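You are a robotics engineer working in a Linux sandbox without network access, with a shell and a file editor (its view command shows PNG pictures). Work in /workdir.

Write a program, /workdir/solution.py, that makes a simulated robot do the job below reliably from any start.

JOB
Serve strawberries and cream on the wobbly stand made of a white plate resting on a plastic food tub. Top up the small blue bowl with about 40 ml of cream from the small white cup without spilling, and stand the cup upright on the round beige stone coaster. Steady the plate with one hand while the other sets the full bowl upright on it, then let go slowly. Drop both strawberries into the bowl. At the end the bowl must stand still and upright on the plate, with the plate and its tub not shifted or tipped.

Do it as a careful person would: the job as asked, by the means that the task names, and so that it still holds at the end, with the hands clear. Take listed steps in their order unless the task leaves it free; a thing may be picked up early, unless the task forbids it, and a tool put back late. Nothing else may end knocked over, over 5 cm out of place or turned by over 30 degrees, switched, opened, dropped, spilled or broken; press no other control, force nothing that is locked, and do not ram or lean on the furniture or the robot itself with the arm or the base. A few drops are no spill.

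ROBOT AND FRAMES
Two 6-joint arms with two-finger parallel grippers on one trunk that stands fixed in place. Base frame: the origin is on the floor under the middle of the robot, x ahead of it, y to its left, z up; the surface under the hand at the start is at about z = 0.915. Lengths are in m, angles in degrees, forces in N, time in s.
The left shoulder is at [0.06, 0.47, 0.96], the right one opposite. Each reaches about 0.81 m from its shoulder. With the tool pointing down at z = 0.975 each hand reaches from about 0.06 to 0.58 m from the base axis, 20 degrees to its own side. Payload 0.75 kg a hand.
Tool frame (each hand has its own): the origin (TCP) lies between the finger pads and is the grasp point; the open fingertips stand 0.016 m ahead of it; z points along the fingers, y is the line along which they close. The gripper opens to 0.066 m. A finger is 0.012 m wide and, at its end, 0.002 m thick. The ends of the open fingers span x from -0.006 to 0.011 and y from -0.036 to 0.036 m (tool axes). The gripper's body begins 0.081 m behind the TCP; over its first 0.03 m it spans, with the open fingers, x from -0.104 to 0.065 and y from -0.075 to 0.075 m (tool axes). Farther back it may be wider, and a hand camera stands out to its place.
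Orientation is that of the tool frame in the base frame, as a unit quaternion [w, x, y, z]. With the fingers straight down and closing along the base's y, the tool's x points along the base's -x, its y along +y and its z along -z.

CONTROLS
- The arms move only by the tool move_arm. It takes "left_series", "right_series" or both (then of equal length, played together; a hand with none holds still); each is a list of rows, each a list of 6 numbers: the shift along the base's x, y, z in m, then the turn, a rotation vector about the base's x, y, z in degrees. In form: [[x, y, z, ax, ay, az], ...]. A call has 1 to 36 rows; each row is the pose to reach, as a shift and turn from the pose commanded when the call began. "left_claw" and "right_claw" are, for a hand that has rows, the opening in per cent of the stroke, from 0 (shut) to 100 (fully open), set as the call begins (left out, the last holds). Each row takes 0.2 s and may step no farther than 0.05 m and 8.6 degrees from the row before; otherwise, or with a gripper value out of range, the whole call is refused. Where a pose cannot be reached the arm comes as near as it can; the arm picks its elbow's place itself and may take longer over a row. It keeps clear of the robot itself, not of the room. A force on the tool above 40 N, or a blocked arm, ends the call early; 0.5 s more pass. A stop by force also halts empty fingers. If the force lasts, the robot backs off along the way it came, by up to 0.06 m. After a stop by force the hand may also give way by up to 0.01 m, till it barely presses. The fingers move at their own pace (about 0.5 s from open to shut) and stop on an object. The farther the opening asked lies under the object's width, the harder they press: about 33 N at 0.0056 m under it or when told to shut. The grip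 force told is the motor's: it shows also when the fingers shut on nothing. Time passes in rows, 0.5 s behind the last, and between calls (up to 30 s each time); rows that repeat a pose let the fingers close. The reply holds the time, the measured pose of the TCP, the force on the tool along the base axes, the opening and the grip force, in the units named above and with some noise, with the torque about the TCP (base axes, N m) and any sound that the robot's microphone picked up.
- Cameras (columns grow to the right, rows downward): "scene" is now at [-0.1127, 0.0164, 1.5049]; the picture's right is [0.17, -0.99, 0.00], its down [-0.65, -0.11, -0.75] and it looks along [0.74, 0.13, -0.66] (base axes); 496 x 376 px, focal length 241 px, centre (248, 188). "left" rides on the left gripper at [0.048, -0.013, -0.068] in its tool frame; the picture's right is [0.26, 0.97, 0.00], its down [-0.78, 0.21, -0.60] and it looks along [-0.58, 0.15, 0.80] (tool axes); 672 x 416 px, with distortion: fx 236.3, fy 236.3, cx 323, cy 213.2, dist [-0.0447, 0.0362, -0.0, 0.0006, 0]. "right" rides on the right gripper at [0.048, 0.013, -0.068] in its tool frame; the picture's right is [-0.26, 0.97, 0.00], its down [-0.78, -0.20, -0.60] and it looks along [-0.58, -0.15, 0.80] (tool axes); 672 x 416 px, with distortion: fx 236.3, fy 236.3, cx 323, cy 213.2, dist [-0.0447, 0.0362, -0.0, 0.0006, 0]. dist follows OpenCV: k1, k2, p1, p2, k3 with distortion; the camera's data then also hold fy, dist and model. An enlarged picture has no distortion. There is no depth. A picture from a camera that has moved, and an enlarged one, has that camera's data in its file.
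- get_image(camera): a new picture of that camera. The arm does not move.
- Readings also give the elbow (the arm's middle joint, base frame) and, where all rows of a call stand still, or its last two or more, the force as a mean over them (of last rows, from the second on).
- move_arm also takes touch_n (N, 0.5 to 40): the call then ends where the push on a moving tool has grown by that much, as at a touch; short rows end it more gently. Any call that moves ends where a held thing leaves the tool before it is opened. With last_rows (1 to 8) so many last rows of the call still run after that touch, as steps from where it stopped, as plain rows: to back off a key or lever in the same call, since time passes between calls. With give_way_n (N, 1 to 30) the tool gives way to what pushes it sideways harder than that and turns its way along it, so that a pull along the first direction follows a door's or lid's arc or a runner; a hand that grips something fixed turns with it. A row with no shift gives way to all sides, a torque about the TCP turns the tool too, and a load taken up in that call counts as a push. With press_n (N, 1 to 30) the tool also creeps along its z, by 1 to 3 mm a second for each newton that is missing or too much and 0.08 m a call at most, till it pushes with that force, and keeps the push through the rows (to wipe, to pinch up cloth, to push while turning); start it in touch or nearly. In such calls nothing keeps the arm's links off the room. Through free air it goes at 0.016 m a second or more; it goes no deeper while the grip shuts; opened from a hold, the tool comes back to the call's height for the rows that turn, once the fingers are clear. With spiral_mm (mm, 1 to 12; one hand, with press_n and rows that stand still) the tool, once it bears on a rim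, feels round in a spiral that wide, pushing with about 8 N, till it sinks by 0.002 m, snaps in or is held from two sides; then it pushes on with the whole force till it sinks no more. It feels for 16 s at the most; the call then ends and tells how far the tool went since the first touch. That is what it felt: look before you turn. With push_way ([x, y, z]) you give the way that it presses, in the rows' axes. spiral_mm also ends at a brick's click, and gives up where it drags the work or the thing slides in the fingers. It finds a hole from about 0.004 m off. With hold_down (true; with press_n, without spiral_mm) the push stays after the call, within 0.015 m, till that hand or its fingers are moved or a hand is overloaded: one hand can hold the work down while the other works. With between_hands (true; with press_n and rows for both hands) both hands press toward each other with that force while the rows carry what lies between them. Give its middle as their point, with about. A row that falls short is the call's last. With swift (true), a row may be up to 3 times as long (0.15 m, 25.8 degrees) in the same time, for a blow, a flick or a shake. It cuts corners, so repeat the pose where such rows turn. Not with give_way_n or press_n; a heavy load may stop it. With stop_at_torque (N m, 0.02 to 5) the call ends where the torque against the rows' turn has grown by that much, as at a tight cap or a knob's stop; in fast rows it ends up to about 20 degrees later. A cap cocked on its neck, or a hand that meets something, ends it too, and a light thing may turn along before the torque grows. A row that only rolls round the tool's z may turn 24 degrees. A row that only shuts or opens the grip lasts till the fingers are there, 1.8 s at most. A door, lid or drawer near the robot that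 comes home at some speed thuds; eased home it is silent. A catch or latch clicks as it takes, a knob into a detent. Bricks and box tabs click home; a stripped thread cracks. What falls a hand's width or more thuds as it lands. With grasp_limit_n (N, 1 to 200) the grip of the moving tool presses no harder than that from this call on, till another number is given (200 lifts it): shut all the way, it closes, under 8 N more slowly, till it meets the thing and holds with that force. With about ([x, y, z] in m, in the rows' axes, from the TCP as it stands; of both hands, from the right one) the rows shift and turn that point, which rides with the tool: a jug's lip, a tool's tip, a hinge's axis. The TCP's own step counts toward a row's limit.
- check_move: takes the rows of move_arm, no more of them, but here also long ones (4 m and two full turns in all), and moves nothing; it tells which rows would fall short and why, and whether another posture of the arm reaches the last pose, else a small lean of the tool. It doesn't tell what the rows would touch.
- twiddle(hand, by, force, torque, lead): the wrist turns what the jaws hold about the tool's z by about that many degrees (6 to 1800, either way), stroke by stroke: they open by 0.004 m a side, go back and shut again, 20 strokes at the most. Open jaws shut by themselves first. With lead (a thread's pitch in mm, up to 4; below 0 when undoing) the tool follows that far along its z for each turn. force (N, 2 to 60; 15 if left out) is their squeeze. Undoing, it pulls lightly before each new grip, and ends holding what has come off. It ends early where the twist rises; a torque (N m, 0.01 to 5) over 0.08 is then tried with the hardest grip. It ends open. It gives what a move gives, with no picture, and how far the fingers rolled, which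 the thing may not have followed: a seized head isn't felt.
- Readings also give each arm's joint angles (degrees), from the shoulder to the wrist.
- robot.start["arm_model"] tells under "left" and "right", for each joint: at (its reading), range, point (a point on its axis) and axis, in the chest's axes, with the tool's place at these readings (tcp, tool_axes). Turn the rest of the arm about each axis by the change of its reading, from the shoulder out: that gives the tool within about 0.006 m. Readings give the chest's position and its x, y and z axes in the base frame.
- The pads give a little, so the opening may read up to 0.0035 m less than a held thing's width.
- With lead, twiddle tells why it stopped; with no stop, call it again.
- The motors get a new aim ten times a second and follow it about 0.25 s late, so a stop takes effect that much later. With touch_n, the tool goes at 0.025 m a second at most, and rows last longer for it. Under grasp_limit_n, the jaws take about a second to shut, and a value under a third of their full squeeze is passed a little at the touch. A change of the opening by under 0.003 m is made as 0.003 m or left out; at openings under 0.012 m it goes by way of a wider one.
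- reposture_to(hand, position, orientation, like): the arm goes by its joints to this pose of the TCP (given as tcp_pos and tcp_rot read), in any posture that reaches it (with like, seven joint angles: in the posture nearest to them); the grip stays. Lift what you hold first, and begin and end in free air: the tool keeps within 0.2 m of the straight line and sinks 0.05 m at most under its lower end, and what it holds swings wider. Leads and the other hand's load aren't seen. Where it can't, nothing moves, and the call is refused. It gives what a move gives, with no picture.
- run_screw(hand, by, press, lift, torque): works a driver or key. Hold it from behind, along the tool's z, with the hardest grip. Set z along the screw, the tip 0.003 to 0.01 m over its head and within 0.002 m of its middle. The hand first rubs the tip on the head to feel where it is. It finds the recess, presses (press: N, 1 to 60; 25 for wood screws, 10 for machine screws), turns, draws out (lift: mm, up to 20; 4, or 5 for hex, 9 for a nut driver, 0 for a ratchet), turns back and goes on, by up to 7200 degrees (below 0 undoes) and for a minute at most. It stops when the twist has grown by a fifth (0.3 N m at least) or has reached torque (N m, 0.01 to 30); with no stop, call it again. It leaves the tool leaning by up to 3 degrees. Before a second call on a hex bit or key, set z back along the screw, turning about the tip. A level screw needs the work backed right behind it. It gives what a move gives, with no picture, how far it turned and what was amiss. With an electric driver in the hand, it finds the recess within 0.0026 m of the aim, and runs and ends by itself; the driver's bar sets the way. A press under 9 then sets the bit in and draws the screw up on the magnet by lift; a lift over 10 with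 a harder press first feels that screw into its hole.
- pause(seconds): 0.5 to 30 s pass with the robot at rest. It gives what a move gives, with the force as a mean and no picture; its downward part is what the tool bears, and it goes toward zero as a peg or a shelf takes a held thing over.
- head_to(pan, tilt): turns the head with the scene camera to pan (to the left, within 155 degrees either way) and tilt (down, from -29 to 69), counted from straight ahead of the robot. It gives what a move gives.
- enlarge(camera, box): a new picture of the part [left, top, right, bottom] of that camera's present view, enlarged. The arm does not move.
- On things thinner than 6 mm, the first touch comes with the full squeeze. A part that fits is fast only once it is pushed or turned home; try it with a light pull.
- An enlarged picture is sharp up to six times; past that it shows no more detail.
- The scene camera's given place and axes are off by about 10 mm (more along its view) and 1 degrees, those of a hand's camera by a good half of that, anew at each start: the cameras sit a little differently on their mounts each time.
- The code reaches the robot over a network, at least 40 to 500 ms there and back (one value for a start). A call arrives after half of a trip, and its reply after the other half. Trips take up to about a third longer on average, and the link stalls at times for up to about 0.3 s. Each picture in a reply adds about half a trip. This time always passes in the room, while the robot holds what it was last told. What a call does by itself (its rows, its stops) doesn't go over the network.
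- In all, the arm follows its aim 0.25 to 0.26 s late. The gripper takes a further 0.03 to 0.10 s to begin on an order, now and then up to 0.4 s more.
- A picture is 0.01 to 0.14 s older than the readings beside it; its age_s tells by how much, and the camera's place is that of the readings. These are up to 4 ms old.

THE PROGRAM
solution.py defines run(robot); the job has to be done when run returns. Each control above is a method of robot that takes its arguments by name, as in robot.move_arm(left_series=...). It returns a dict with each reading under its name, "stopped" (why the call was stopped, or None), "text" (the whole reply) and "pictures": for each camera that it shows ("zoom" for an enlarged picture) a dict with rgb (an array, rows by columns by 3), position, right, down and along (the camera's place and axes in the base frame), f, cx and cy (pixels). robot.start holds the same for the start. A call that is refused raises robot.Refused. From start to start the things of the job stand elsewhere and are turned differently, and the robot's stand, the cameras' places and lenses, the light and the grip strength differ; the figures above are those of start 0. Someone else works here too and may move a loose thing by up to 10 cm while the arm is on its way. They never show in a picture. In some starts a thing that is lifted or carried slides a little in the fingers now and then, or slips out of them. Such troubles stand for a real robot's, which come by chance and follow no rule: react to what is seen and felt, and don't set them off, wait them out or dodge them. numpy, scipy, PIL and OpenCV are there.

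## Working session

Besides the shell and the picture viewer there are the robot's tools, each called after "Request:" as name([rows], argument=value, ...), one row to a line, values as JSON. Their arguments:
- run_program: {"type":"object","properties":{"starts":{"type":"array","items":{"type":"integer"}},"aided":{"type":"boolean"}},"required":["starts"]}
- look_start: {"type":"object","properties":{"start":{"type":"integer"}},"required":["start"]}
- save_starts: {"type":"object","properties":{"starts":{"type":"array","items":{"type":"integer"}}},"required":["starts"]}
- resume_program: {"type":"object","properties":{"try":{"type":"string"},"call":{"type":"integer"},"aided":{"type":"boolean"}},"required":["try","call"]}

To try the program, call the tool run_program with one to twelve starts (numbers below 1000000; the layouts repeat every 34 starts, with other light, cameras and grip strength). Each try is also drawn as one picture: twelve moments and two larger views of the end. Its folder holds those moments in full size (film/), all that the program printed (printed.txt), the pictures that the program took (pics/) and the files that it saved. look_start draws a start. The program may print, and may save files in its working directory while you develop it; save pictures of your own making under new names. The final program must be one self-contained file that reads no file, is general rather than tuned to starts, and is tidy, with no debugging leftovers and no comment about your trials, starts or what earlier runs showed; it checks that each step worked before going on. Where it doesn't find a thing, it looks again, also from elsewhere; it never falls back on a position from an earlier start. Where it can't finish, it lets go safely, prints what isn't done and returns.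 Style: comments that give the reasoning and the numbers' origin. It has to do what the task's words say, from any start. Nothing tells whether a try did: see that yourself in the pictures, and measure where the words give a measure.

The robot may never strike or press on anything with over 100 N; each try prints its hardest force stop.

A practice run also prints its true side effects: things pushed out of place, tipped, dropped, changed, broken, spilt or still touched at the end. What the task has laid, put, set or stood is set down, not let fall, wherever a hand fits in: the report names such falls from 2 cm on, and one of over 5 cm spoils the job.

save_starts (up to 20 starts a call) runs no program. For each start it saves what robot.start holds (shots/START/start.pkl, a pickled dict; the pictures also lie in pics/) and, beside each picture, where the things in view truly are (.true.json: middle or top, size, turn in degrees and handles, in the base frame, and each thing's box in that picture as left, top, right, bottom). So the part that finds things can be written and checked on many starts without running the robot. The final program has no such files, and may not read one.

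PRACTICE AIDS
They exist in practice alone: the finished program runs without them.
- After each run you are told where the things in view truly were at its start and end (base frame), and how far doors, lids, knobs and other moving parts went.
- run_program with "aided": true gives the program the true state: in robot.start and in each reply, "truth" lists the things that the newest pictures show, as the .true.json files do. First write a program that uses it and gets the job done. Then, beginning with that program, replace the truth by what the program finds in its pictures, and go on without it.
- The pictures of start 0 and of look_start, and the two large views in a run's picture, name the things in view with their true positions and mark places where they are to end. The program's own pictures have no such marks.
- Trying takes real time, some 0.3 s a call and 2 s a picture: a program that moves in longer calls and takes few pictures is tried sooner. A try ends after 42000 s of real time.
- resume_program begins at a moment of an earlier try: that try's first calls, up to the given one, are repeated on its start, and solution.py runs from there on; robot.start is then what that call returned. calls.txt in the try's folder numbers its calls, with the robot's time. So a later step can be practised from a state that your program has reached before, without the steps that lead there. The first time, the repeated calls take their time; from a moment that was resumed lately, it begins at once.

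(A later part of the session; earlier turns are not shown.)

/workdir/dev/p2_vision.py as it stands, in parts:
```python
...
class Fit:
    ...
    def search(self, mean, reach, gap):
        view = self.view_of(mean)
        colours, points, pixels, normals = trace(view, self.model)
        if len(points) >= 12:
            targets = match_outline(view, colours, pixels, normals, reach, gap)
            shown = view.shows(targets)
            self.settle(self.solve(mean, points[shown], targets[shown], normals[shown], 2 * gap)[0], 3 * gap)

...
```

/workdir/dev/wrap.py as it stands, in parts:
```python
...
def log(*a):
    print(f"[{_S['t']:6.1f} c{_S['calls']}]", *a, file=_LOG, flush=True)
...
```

```bash
cd /workdir; for s in 4 6 11 13; do echo "--- $s"; grep -B5 "TROUBLE" runs/022_start$s/log.txt | grep -v "fit_load\|review_\|located\|locate_\|seek_" | cut -c1-200 | head -60; done
```

```text
--- 4
[ 333.1 c199]     line l to [ 525.6  -72.1 1066. ] [-38.  16.] miss [ 0.6  0.4 -2.1] [ 0.2  0.  -0.3]
[ 333.1 c199]     load 0.0297 slid 0.0 firm True [ 7.2  0.5 22.1] foot [ 541.7  -83.  1050.8] axis [-36.8  28.3]
[ 334.3 c200]       truth hulled strawberry [ 528.  -96. 1012.] tilt 80
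[ 334.3 c200]     grip l 0.0450 -> 0.0447 0.1 tcp [ 526.3  -71.1 1063.4]
[ 336.9 c201]       truth hulled strawberry [ 528.  -96. 1013.] tilt 73
[ 337.7 c202] TROUBLE in line the left arm stopped: it fell short of its aim
--
[ 414.0 c250]       truth hulled strawberry [ 499.  -80. 1017.] tilt 72
[ 414.0 c250]       truth hulled strawberry [ 529.  -95. 1011.] tilt 156
[ 414.0 c250]     grip l 0.0450 -> 0.0445 0.1 tcp [ 526.7  -70.8 1064.6]
[ 416.6 c251]       truth hulled strawberry [ 500.  -82. 1016.] tilt 74
[ 416.6 c251]       truth hulled strawberry [ 531.  -95. 1011.] tilt 170
[ 417.4 c252] TROUBLE in line the left arm stopped: it fell short of its aim
--- 6
[ 243.5 c159] == release_plate (real 935)
[ 244.9 c160]     grip l 0.0082 -> 0.0084 0.1 tcp [501.1 -89.9 999.5]
[ 246.3 c161]     grip l 0.0122 -> 0.0123 0.1 tcp [500.9 -89.9 999.4]
[ 247.8 c162]     grip l 0.0220 -> 0.0225 0.1 tcp [ 501.4  -89.8 1000.1]
[ 253.4 c163]     line l to [ 484.4  -49.9 1007.2] [-68.  13.] miss [1.  0.3 0.9] [-0.  -0.3  0.1]
[ 257.4 c165] TROUBLE in line the left arm stopped: it fell short of its aim
--- 11
[ 365.6 c199]       truth hulled strawberry [ 493.  -83. 1017.] tilt 67
[ 365.6 c199]       truth hulled strawberry [ 526.  -94. 1016.] tilt 83
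[ 365.6 c199]     grip l 0.0450 -> 0.0453 0.1 tcp [ 516.   -83.1 1068.9]
[ 368.1 c200]       truth hulled strawberry [ 494.  -83. 1017.] tilt 73
[ 368.1 c200]       truth hulled strawberry [ 527.  -92. 1017.] tilt 73
[ 369.0 c201] TROUBLE in line the left arm stopped: it fell short of its aim
--- 13
[ 120.8 c75]     r error [-2.3  8.9 -0.4] [ 0.7 -0.2  0.1 -4.3  0.1  0.7] tcp [ 675.2 -221.4  982. ] [20. 53.]
[ 123.1 c76]       truth toothpick cup [ 670. -221.  947.] tilt 1
[ 123.1 c76]     line r to [ 672.6 -220.5  968.3] [20. 53.] miss [-1.1 -0.4 -5.9] [-0.1  0.6  0.1]
[ 124.3 c77]       truth toothpick cup [ 670. -220.  952.] tilt 0
[ 125.1 c78]       truth toothpick cup [ 670. -220.  953.] tilt 0
[ 125.1 c78] TROUBLE in line the right arm stopped: it fell short of its aim
--
[ 238.3 c151]       truth meal bowl [ 415. -321.  948.] tilt 1
[ 238.3 c151]     line r to [ 388.6 -289.2  981.5] [25. 59.] miss [-2.8 -0.4 -5.3] [-0.1  1.  -0.2]
[ 240.1 c152]       truth meal bowl [ 423. -318.  946.] tilt 1
[ 240.1 c152]     line r to [ 388.6 -289.2  981.5] [25. 59.] miss [0.6 0.9 2. ] [ 0.4 -0.5  0.2]
[ 240.1 c153] TROUBLE in check_load the bowl has slid in the fingers
--
[ 320.6 c202]     r error [-8.   4.1 -3.5] [ 0.7 -0.5 -0.3 -3.7  0.1  0.1] tcp [ 472.6  -71.9 1089.9] [49. 59.]
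[ 326.2 c203]       truth meal bowl [ 510.  -89. 1026.] tilt 4
[ 326.2 c203]     line r to [ 473.3  -70.3 1065.6] [51. 62.] miss [-1.6 -1.7 -6.3] [-0.6  1.1 -0.3]
[ 327.6 c204]       truth meal bowl [ 513.  -88. 1033.] tilt 2
[ 328.5 c205]       truth meal bowl [ 514.  -87. 1034.] tilt 2
[ 328.5 c205] TROUBLE in line the right arm stopped: it fell short of its aim
--
[ 445.7 c268]     l error [-5.5 -0.4 -0.9] [ 0.   0.3 -0.5  1.3  0.7 -0.1] tcp [ 494.   -76.1 1103.2] [-53.  26.]
[ 449.0 c269]     line l to [ 500.1  -73.5 1082. ] [-53.  25.] miss [0.2 0.3 0.9] [-0.2  0.  -0.3]
[ 449.0 c270]   f109 sight_bowl sup 0.86 seen 0.67 exp 0.67 score 0.19/0.18 chi 0 d [0.5 0.7 0.6] [ 0.1  0.   0.1 -0.3  0.   0.5]
[ 449.0 c270]     l error [-5.   0.3 -0.3] [ 0.1  0.4 -0.4  1.   0.8  0.3] tcp [ 500.9  -71.6 1080.8] [-53.  25.]
[ 450.9 c271]     line l to [ 500.1  -73.5 1062. ] [-53.  25.] miss [-0.1 -0.2 -1. ] [-0.   0.2 -0.1]
[ 450.9 c271] TROUBLE in check_load the strawberry is not in the hand
--
[ 510.2 c306]       truth hulled strawberry [ 502.  -67. 1050.] tilt 91
[ 510.2 c306]       truth food tub [510. -89. 945.] tilt 0
[ 510.2 c306]     line l to [ 500.5  -73.1 1062. ] [-60.  25.] miss [ 0.3 -1.  -3.8] [0.  0.1 0.2]
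[ 511.4 c307]       truth hulled strawberry [ 501.  -67. 1062.] tilt 90
[ 512.2 c308]       truth hulled strawberry [ 501.  -66. 1063.] tilt 90
[ 512.2 c308] TROUBLE in line the left arm stopped: it fell short of its aim
--
[ 533.1 c318]     travel l to [ 509.8  -85.8 1111. ] [-68.  16.] q [-45.  41.  46. -50.  30.  52.] miss [ 0.2  0.7 -0.1] learnt [[-0.4, -0.1], [0.2, -0.1]]
[ 533.1 c319]   f129 sight_bowl sup 0.96 seen 0.41 exp 0.46 score 0.15/0.05 chi 0 d [ 1.4 -2.6 -0.1] [-0.1 -0.  -0.1 -0.2 -0.8  0.7]
[ 533.1 c319]     l error [-6.  -1.4 -0.2] [-0.4  0.4 -0.7  3.5 -0.4 -1.8] tcp [ 512.5  -88.  1113.2] [-67.  15.]
[ 535.7 c320]       truth hulled strawberry [ 509.  -76. 1078.] tilt 107
[ 536.5 c321]       truth hulled strawberry [ 509.  -76. 1079.] tilt 107
[ 536.5 c321] TROUBLE in line the left arm stopped: it fell short of its aim
--
[ 563.7 c336]     line l to [ 503.6  -75.4 1066. ] [-68.  16.] miss [-0.8 -0.5  0.1] [-0.1  0.5  0.1]
[ 563.7 c336]     load 0.0268 slid 0.0 firm True [15.   0.3 20.8] foot [ 509.1  -90.5 1045.9] axis [-10.4  25.9]
[ 564.9 c337]       truth hulled strawberry [ 503. -105. 1013.] tilt 78
[ 564.9 c337]     grip l 0.0450 -> 0.0448 0.1 tcp [ 502.8  -75.4 1064.9]
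[ 567.5 c338]       truth hulled strawberry [ 504. -106. 1013.] tilt 74
[ 568.4 c339] TROUBLE in line the left arm stopped: it fell short of its aim
--
[ 632.3 c380]     travel l to [ 507.3  -88.  1111. ] [-38.  16.] q [-56.  40.  48.  44.  26. -46.] miss [ 1.6  0.9 -0.8] learnt [[-0.2, 0.0], [0.2, -0.3]]
[ 632.3 c381]   f150 sight_bowl sup 0.95 seen 0.46 exp 0.46 score 0.17/0.13 chi 1 d [ 5.1 -5.5  1. ] [ 0.3 -0.2  0.4 -0.8  1.4  0.8]
[ 632.3 c381]     l error [-1.3 -0.4  3.5] [-0.2  0.5 -0.2  1.6  0.8  0.1] tcp [ 516.1  -86.9 1105.9] [-37.  17.]
[ 634.5 c382]       truth hulled strawberry [ 509.  -86. 1083.] tilt 57
[ 635.4 c383]       truth hulled strawberry [ 509.  -87. 1085.] tilt 57
[ 635.4 c383] TROUBLE in line the left arm stopped: it fell short of its aim
--
[ 654.8 c392]     l error [-1.  -0.8  3.5] [-0.2  0.5 -0.3  1.4  1.1 -0.1] tcp [ 500.4  -78.1 1108.9] [-45.  25.]
[ 657.2 c393]       truth hulled strawberry [ 503.  -76. 1069.] tilt 50
[ 657.2 c393]     line l to [ 501.9  -77.4 1082. ] [-45.  25.] miss [-0.8 -0.7 -4.2] [0.2 0.2 0.1]
[ 658.4 c394]       truth hulled strawberry [ 504.  -74. 1079.] tilt 50
[ 659.2 c395]       truth hulled strawberry [ 504.  -74. 1080.] tilt 50
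```

```bash
cd /workdir && grep -v "fit_load\|review_\|located\|locate_\|seek_" runs/022_start5/log.txt | tail -32 | cut -c1-200; grep -v "fit_load\|review_\|located\|locate_\|seek_" runs/022_start12/log.txt | grep -n "travel r" | tail -14 | cut -c1-160;  grep -A14 "c153\]" runs/022_start13/log.txt | head -16 | cut -c1-200
```

```text
[ 247.2 c174]     pick merit -0.31
[ 254.6 c175]       truth toothpick cup [ 380. -140. 1271.] tilt 2
[ 254.6 c175]     travel r to [ 406.7 -134.3 1276.4] [75. 37.] q [ 32.   1.  61.  33.  76. -37.] miss [ 1.5 -0.3 -0. ] learnt [[-0.2, -0.0], [0.1, -0.4]]
[ 254.6 c180] == release_plate (real 1031)
[ 254.6 c180] == tuck left (real 1031)
[ 254.6 c180] == put_aside right (real 1031)
[ 254.6 c180] TROUBLE in put_aside injected
[ 254.6 c180] == take_stock (real 1031)
[ 257.7 c182]     load 0.0559 slid 0.0 firm True [26.5 -0.7 17.2] foot [ 409.5 -137.4 1244.2] axis [-0.2 -0.4]
[ 257.7 c182] == tuck left (real 1038)
[ 257.7 c182] == stand_aside right bowl  (real 1038)
[ 257.7 c182]     pick merit -0.08
[ 260.7 c183]       truth toothpick cup [ 382. -140. 1268.] tilt 2
[ 260.7 c183]     travel r to [ 409.5 -134.9 1275.7] [74. 37.] q [ 32.   1.  61.  33.  76. -38.] miss [ 0.3 -0.1 -2.4] learnt [[-0.3, -0.2], [0.1, -0.4]]
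[ 260.7 c187]       truth toothpick cup [ 382. -140. 1269.] tilt 2
[ 260.7 c188] == release_plate (real 1063)
[ 260.7 c188] == tuck left (real 1063)
[ 260.7 c188] == put_aside right (real 1063)
[ 260.7 c188] TROUBLE in put_aside injected
[ 264.6 c189]       truth toothpick cup [ 382. -140. 1272.] tilt 2
[ 264.6 c189]     line r to [ 409.8 -135.  1277.3] [74. 38.] miss [ 0.8  0.  -0.1] [-0.3  0.1 -0. ]
[ 266.2 c190]       truth toothpick cup [ 379. -141. 1274.] tilt 2
[ 266.2 c190]     line r to [ 409.8 -135.  1275.3] [74. 38.] miss [-2.7 -0.5  3.7] [ 0.  -0.3  0. ]
[ 267.7 c191]       truth toothpick cup [ 40. 218.  91.] tilt 60
[ 267.7 c191] SOUND heard: thud, thud, thud, thud
[ 267.7 c191]     grip r 0.0599 -> 0.0598 0.2 tcp [ 407.7 -136.4 1279.1]
[ 269.3 c192]       truth toothpick cup [-849.  574.   30.] tilt 75
[ 269.3 c192] SOUND heard: thud
[ 269.3 c192]     grip r 0.0660 -> 0.0658 0.1 tcp [ 408.2 -136.8 1279.1]
[ 274.2 c193]       truth toothpick cup [-861.  602.   27.] tilt 94
[ 279.2 c194]     line r to [ 392.3 -189.9 1321.8] [73. 38.] miss [-1.1 -0.3  1.6] [ 0.2 -0.1 -0.1]
[ 279.2 c194] real time 1200 cpu 27
74:[ 110.7 c68]     travel r to [ 434.1 -126.7 1101.1] [25. 42.] q [ 48.   1.  94. -26.  43.  36.] miss [-0.2 -1.8  0.5] learnt [[-0.1, -0.1], [0.0, -0.2]]
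85:[ 117.0 c70]     travel r to [ 578.6 -115.9 1001.5] [23. 42.] q [ 37.  26.  77. -21.  31.  28.] miss [-0.  -0.9 -0.2] learnt [[-0.0, -0.1], [0.0, -0.2]]
114:[ 154.2 c90]     travel r to [ 196.9 -510.8 1141.2] [-21.  90.] q [-20. -37. 106.   0. 111.   0.] miss [ 0.9 -0.4  0.6] learnt [[0.1, -0.0], [0.1, 0.0]]
156:[ 207.4 c121]     travel r to [ 344.5 -119.9 1042.2] [40. 59.] q [ 53.  -2. 101.  -9.  51.   3.] miss [0.8 0.1 0.9] learnt [[0.1, -0.0], [0.1, 0.0]]
187:[ 236.8 c144]     travel r to [ 324.6 -169.8 1151.2] [55. 59.] q [ 45. -12.  91.   6.  70. -24.] miss [-0.4 -1.3 -2.1] learnt [[-0.3, -0.2], [-0.0, -0.1]]
196:[ 242.8 c152]     travel r to [ 323.1 -171.2 1149.7] [55. 59.] q [ 45. -12.  91.   5.  70. -24.] miss [ 0.8 -0.1  0.5] learnt [[-0.3, -0.2], [-0.0, -0.1]]
207:[ 249.5 c160]     travel r to [ 322.8 -171.8 1150.2] [55. 59.] q [ 45. -12.  91.   5.  71. -24.] miss [ 0.9 -0.7  0.3] learnt [[-0.4, 0.1], [-0.1, 0.0]]
218:[ 257.2 c168]     travel r to [ 273.  -222.4 1152. ] [55. 59.] q [ 45. -26. 103.   6.  72. -24.] miss [-0.1 -1.1 -0.8] learnt [[-0.2, -0.1], [0.0, -0.3]]
228:[ 271.2 c177]     travel r to [ 221.8 -373.8 1211.3] [55. 59.] q [  1. -41.  99.  25. 101. -58.] miss [ 0.8 -1.1  0.7] learnt [[-0.1, -0.0], [0.1, -0.2]]
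250:[ 302.3 c191]     travel r to [ 220.6 -374.8 1211.6] [53. 59.] q [  1. -42. 100.  25. 100. -58.] miss [-0.3  0.2  0.7] learnt [[0.1, -0.0], [0.1, -0.3]]
262:[ 315.4 c200]     travel r to [ 219.7 -374.6 1211.9] [-7. 58.] q [ 60. -40.  99. -29. 105.  40.] miss [-0.7  0.6  1.1] learnt [[0.2, -0.0], [0.0, -0.2]]
274:[ 323.5 c208]     travel r to [ 268.6 -374.2 1273. ] [-6. 58.] q [ 43. -28.  79. -24. 106.  23.] miss [-1.2  1.  -0.2] learnt [[0.2, -0.0], [0.0, -0.2]]
286:[ 331.9 c216]     travel r to [ 267.9 -373.1 1334. ] [-5. 58.] q [ 42. -18.  55. -26. 118.  16.] miss [-0.  -0.2 -0.5] learnt [[0.1, -0.0], [-0.0, -0.2]]
297:[ 339.8 c224]     travel r to [ 267.6 -373.5 1333.8] [10. 59.] q [ 33. -21.  57. -13. 114.   1.] miss [ 0.3  0.8 -0.3] learnt [[0.2, -0.2], [0.1, -0.3]]
[ 240.1 c153]   f062 fit_load sup 0.98 seen 0.74 exp 0.71 score 0.26/0.14 chi 5 d [-1.6 -1.  -8.1] [ 0.1 -0.1  0.6]
[ 240.1 c153] TROUBLE in check_load the bowl has slid in the fingers
[ 240.1 c153] == take_stock (real 902)
[ 241.1 c154]       truth meal bowl [ 423. -318.  947.] tilt 1
[ 241.1 c155]   f063 fit_load sup 0.97 seen 0.74 exp 0.74 score 0.26/0.26 chi 0 d [-0.4 -0.3 -0.4] [-0.3  0.3  0.2]
[ 241.1 c155]     load 0.0046 slid 7.8 firm False [ 32.8 -32.8  63.3] foot [ 418.5 -319.3  917.1] axis [-0.5 -0.1]
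[ 242.8 c156]       truth meal bowl [ 420. -321.  949.] tilt 1
[ 242.8 c156]     line r to [ 388.6 -289.2  991.3] [25. 59.] miss [-1.4 -0.8 -4.4] [-0.1  0.4 -0.2]
[ 242.8 c156] == put_aside right (real 923)
[ 242.8 c156] == set_down right    (real 923)
[ 242.8 c156]     pick merit -0.01
[ 247.6 c157]       truth meal bowl [ 399. -278. 1088.] tilt 1
[ 252.0 c158]       truth meal bowl [ 420. -322.  989.] tilt 0
[ 252.0 c158]     travel r to [ 382.6 -294.7 1026.3] [32. 59.] q [ 25. -16. 119.   4.  47. -23.] miss [ 0.3 -0.6  0.1] learnt [[-0.0, -0.2], [-0.1, -0.3]]
[ 252.0 c159]   f064 fit_load sup 0.98 seen 0.74 exp 0.74 score 0.25/0.25 chi 0 d [-0.8 -0.4 -1.3] [-0.8  0.4  0.5]
[ 252.0 c159]     load 0.0046 slid 7.8 firm False [ 32.8 -32.8  63.3] foot [ 414.7 -323.2  959.6] axis [-0.1  0.2]
```

View /workdir/runs/022_start5/film.png

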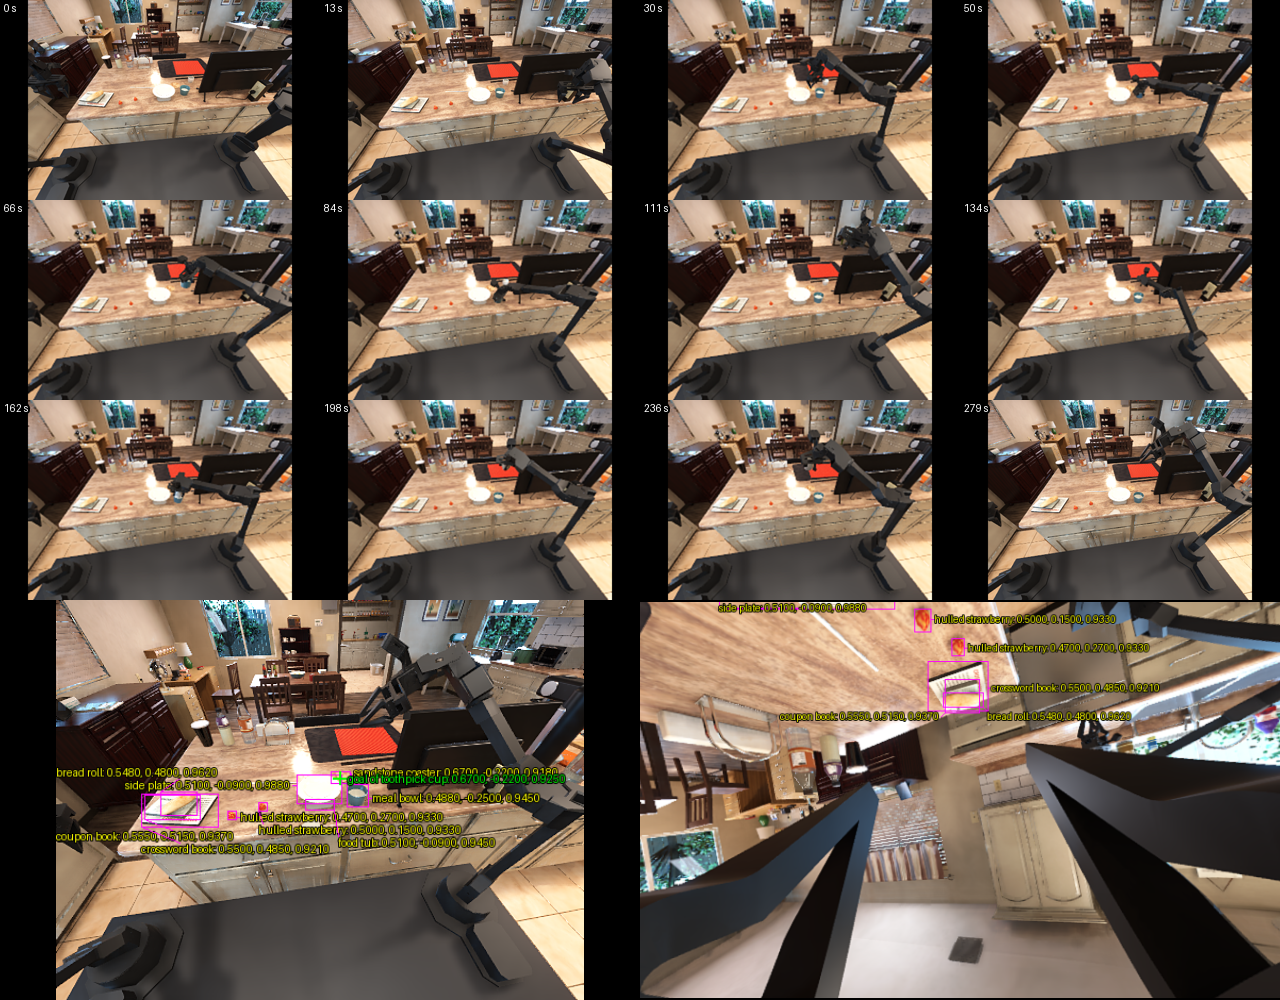

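```bash
cd /workdir && cat > dev/t34.py <<'EOF'
import re,glob,sys
for f in sorted(sum([glob.glob(f'runs/{r}_start*/log.txt') for r in sys.argv[1:]],[])):
    L=open(f).read().split('\n'); i=0
    for i,l in enumerate(L):
        m=re.search(r'== set_down right (\w*)',l)
        if not m: continue
        seq=[];tr=[];after=[]
        for k,l2 in enumerate(L[i+1:i+200]):
            n=re.search(r'line r to \[([^\]]*)\].*miss \[([^\]]*)\]',l2)
            if n: seq.append((float(n[1].split()[2]),float(n[2].split()[2])))
            if 'fit_load' in l2 or 'sight_' in l2: seq=[]
            t=re.search(r'truth (meal bowl|toothpick cup) \[([^\]]*)\] tilt (\d+)',l2)
            if t: tr.append((float(t[2].split()[2]),int(t[3])))
            if 'grip r' in l2 or 'TROUBLE' in l2: break
        if 'TROUBLE' in l2 or not seq: continue
        z0=seq[-1][0]
        print(f[5:-8],f'{m[1]:8s}',' '.join(f'{a-z0:.0f}:{b:+.1f}' for a,b in seq),'| truth',[t[0] for t in tr[-3:]])
EOF
python3 dev/t34.py 018 020 022 | cut -c1-170
```

```text
018_start30 coaster  10:+0.9 6:-0.5 4:+0.4 2:+2.4 0:+4.1 | truth [947.0, 947.0, 947.0]
018_start30 plate    8:-3.3 8:+1.3 4:+2.7 2:+2.6 0:+4.0 | truth [1015.0, 1014.0, 1013.0]
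018_start36 coaster  10:-0.4 6:+0.3 4:+0.1 2:+2.1 0:+4.2 | truth [947.0, 947.0, 947.0]
018_start36 plate    12:-2.5 12:-2.1 12:-1.3 8:-0.3 6:+0.2 4:+1.5 2:+3.5 0:+5.2 | truth [1013.0, 1013.0, 1013.0]
018_start37 coaster  12:-1.4 8:-0.1 6:-0.6 4:+1.3 2:+3.4 0:+5.4 | truth [947.0, 947.0, 947.0]
018_start37 plate    8:-3.5 8:-1.0 4:-0.4 2:+1.5 0:+3.7 | truth [1013.0, 1014.0, 1013.0]
018_start38 coaster  10:-0.2 6:-1.6 4:+0.2 2:+2.4 0:+4.2 | truth [947.0, 947.0, 947.0]
018_start38 plate    8:+1.8 8:-2.4 8:-1.6 4:+0.6 2:+3.4 0:+4.2 | truth [1016.0, 1015.0, 1013.0]
018_start43 coaster  12:+0.9 8:-1.1 6:-0.0 4:+1.4 2:+3.4 0:+5.3 | truth [947.0, 947.0, 947.0]
018_start43 plate    10:+3.5 10:+0.9 6:-1.9 4:+0.2 2:+1.9 0:+3.6 | truth [1014.0, 1013.0, 1013.0]
018_start45 coaster  10:+0.5 6:-1.3 4:+0.6 2:+2.6 0:+4.8 | truth [947.0, 947.0, 947.0]
018_start45 plate    10:-0.1 6:-0.1 4:+1.8 2:+3.2 0:+5.1 | truth [1014.0, 1014.0, 1013.0]
018_start46 coaster  10:-0.4 6:-1.3 4:+0.6 2:+2.6 0:+4.5 | truth [948.0, 948.0, 947.0]
018_start46 plate    8:-1.0 4:-0.2 2:+1.6 0:+3.6 | truth [1016.0, 1013.0, 1013.0]
018_start47 coaster  12:+1.1 8:-0.2 6:-1.3 4:+0.2 2:+2.3 0:+4.1 | truth [950.0, 947.0, 947.0]
018_start47 plate    12:-2.2 12:-0.5 8:-0.9 6:+0.5 4:+1.0 2:+2.9 0:+4.8 | truth [1014.0, 1014.0, 1013.0]
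018_start48 coaster  12:+0.0 8:-0.1 6:+0.9 4:+1.0 2:+3.1 0:+4.8 | truth [947.0, 947.0, 947.0]
018_start48 plate    18:+0.1 14:-0.3 12:-0.8 10:-1.6 8:-0.0 6:+2.5 4:+2.9 2:+3.3 0:+5.3 | truth [1014.0, 1013.0, 1013.0]
018_start7 coaster  10:-4.2 10:+0.7 6:-1.2 4:+1.1 2:+2.9 0:+4.8 | truth [948.0, 948.0, 947.0]
018_start7 plate    10:-1.0 6:+0.8 4:+0.8 2:+2.4 0:+4.1 | truth [1015.0, 1014.0, 1013.0]
020_start12 coaster  12:-0.3 8:+0.2 6:-0.7 4:+1.1 2:+3.2 0:+5.1 | truth [950.0, 947.0, 947.0]
020_start12          12:-0.2 8:-0.4 6:+2.0 4:+0.5 2:+1.7 0:+3.9 | truth [946.0, 946.0, 945.0]
020_start13 coaster  10:-2.9 10:+1.2 6:+0.1 4:-0.1 2:+1.9 0:+4.1 | truth [954.0, 949.0, 947.0]
020_start13 plate    12:-2.5 12:-2.2 12:-0.8 8:-0.6 6:+0.3 4:+1.1 2:+2.9 0:+4.7 | truth [1013.0, 1013.0, 1013.0]
020_start18 coaster  12:+1.2 8:-1.2 6:-1.0 4:+1.0 2:+2.7 0:+4.7 | truth [947.0, 947.0, 947.0]
020_start18 plate    10:+0.1 6:-0.8 4:+0.4 2:+2.5 0:+3.6 | truth [1014.0, 1014.0, 1013.0]
020_start2          14:-1.1 10:+0.5 8:+0.7 6:+1.4 4:+1.0 2:+2.7 0:+4.6 | truth [944.0, 943.0, 940.0]
020_start2 coaster  12:+1.4 8:+1.4 6:-0.5 4:+1.2 2:+3.3 0:+5.2 | truth [947.0, 947.0, 947.0]
020_start2 plate    12:+2.5 12:+1.0 8:-0.7 6:-0.1 4:+0.3 2:+2.3 0:+4.1 | truth [1015.0, 1014.0, 1013.0]
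020_start3 coaster  10:-0.4 6:+0.2 4:-0.1 2:+2.1 0:+4.0 | truth [949.0, 948.0, 947.0]
020_start3          12:-0.2 8:-0.7 6:+0.5 4:+0.4 2:+1.9 0:+4.0 | truth [945.0, 945.0, 945.0]
020_start3 plate    10:+0.3 6:+1.0 4:+1.9 2:+3.2 0:+4.7 | truth [1014.0, 1013.0, 1013.0]
020_start33          16:+0.3 12:+0.5 10:-0.5 8:+0.6 6:-0.6 4:+1.3 2:+3.1 0:+5.1 | truth [940.0, 940.0, 940.0]
020_start33 coaster  12:-0.6 8:+0.9 6:-0.5 4:+1.3 2:+3.0 0:+4.8 | truth [948.0, 947.0, 947.0]
020_start33          12:-0.4 8:-0.2 6:-0.3 4:+0.3 2:+1.9 0:+3.8 | truth [947.0, 945.0, 945.0]
020_start33 plate    8:-0.3 4:+0.1 2:+2.0 0:+3.8 | truth [1015.0, 1015.0, 1013.0]
020_start4 coaster  10:-0.3 6:+0.4 4:-0.4 2:+1.6 0:+3.5 | truth [947.0, 947.0, 947.0]
020_start5          12:-0.8 8:-0.4 6:+0.9 4:+1.2 2:+2.9 0:+4.8 | truth [945.0, 946.0, 945.0]
020_start5          12:-0.4 8:+0.0 6:-0.6 4:+1.2 2:+3.0 0:+4.9 | truth [941.0, 940.0, 940.0]
020_start6          14:+1.5 10:+1.2 8:+2.7 6:+1.4 4:+1.2 2:+3.2 0:+5.2 | truth [945.0, 942.0, 940.0]
020_start6 coaster  12:-0.7 8:-2.4 6:-1.0 4:+1.6 2:+2.9 0:+4.9 | truth [947.0, 947.0, 947.0]
020_start6 plate    12:+0.2 8:-1.6 6:-1.2 4:-0.1 2:+1.7 0:+3.7 | truth [1013.0, 1014.0, 1013.0]
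020_start9 coaster  12:+0.9 8:-1.4 6:-0.9 4:+1.0 2:+3.2 0:+5.1 | truth [947.0, 947.0, 947.0]
020_start9          14:-0.6 10:-0.5 8:+0.6 6:+0.6 4:+1.2 2:+3.4 0:+5.4 | truth [945.0, 945.0, 945.0]
020_start9 plate    12:+0.5 8:-0.2 6:+1.4 4:+2.2 2:+3.1 0:+4.9 | truth [1014.0, 1013.0, 1013.0]
022_start11 coaster  10:-2.5 10:-1.3 6:+1.8 4:+1.0 2:+3.1 0:+3.6 | truth [950.0, 948.0, 947.0]
022_start11 plate    10:-0.4 6:-0.2 4:+2.2 2:+2.7 0:+4.5 | truth [1014.0, 1014.0, 1013.0]
022_start12 coaster  12:+0.1 8:+0.5 6:+0.4 4:+0.9 2:+2.8 0:+4.7 | truth [948.0, 947.0, 947.0]
022_start13 coaster  10:-0.9 6:+1.3 4:-0.0 2:+1.8 0:+4.0 | truth [947.0, 947.0, 947.0]
022_start13          12:-0.5 8:+0.2 6:-0.2 4:+1.4 2:+3.2 0:+5.1 | truth [945.0, 945.0, 945.0]
022_start13 plate    10:-1.4 6:+0.3 4:+1.6 2:+3.1 0:+4.0 | truth [1014.0, 1014.0, 1013.0]
022_start2          14:+0.8 10:-1.6 8:-0.7 6:+1.0 4:+0.9 2:+2.7 0:+4.6 | truth [940.0, 940.0, 940.0]
022_start2 coaster  12:-1.0 12:-0.7 8:-0.3 6:-0.2 4:+1.9 2:+3.3 0:+5.0 | truth [948.0, 948.0, 947.0]
022_start2 plate    12:+0.4 8:-1.7 6:-0.6 4:+0.4 2:+2.5 0:+4.3 | truth [1014.0, 1013.0, 1013.0]
022_start3 coaster  10:+0.2 6:+1.8 4:+3.5 2:+3.3 0:+5.1 | truth [950.0, 947.0, 947.0]
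022_start3          12:+0.1 8:-1.0 6:-0.5 4:+0.1 2:+1.7 0:+3.7 | truth [948.0, 946.0, 945.0]
022_start3 plate    10:-2.4 10:+1.0 6:-1.1 4:+1.2 2:+2.5 0:+4.4 | truth [1014.0, 1014.0, 1013.0]
022_start30 coaster  10:+0.0 6:-2.0 4:+0.4 2:+1.9 0:+4.3 | truth [947.0, 947.0, 947.0]
022_start30 plate    10:-3.4 10:-1.9 6:+0.3 4:+1.7 2:+3.1 0:+5.1 | truth [1013.0, 1013.0, 1013.0]
022_start33          16:-0.1 12:+0.5 10:-0.3 8:-0.4 6:+0.5 4:+1.0 2:+3.0 0:+4.8 | truth [941.0, 940.0, 940.0]
022_start33 coaster  12:+0.4 8:-1.2 6:+1.1 4:+1.4 2:+3.4 0:+5.5 | truth [947.0, 947.0, 947.0]
022_start33 plate    12:-0.4 8:-1.1 6:+1.2 4:+1.3 2:+2.9 0:+4.7 | truth [1013.0, 1013.0, 1013.0]
022_start4 coaster  12:-1.0 8:+1.2 6:+0.4 4:+2.0 2:+3.4 0:+4.9 | truth [948.0, 948.0, 947.0]
022_start4 plate    12:+0.5 8:-2.0 6:-0.1 4:+0.9 2:+3.0 0:+4.2 | truth [1014.0, 1013.0, 1013.0]
022_start5          12:+0.6 8:-0.9 6:-0.7 4:+1.3 2:+3.3 0:+5.2 | truth [946.0, 946.0, 945.0]
022_start6 coaster  12:-1.7 12:-0.6 8:-0.7 6:+0.9 4:+1.6 2:+2.6 0:+4.6 | truth [948.0, 947.0, 947.0]
022_start6 plate    14:-0.7 10:+0.7 8:+1.3 6:-0.5 4:+1.5 2:+2.5 0:+4.5 | truth [1014.0, 1013.0, 1013.0]
```

```bash
cd /workdir && wc -l dev/p*.py && cat dev/build.sh
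```

```text
  244 dev/p1_geom.py
  476 dev/p2_vision.py
  381 dev/p3_robot.py
  189 dev/p4_map.py
  713 dev/p5_job.py
 2003 total
#!/bin/bash
# build.sh [final|inject]
cd /workdir/dev
if [ "$1" = final ]; then cat p[1-5]_*.py > ../solution.py; elif [ "$1" = inject ]; then cat p[1-5]_*.py wrap.py inject.py > ../solution.py; else cat p[1-5]_*.py wrap.py > ../solution.py; fi
python3 -m py_compile ../solution.py && wc -l ../solution.py; rm -rf ../__pycache__
```

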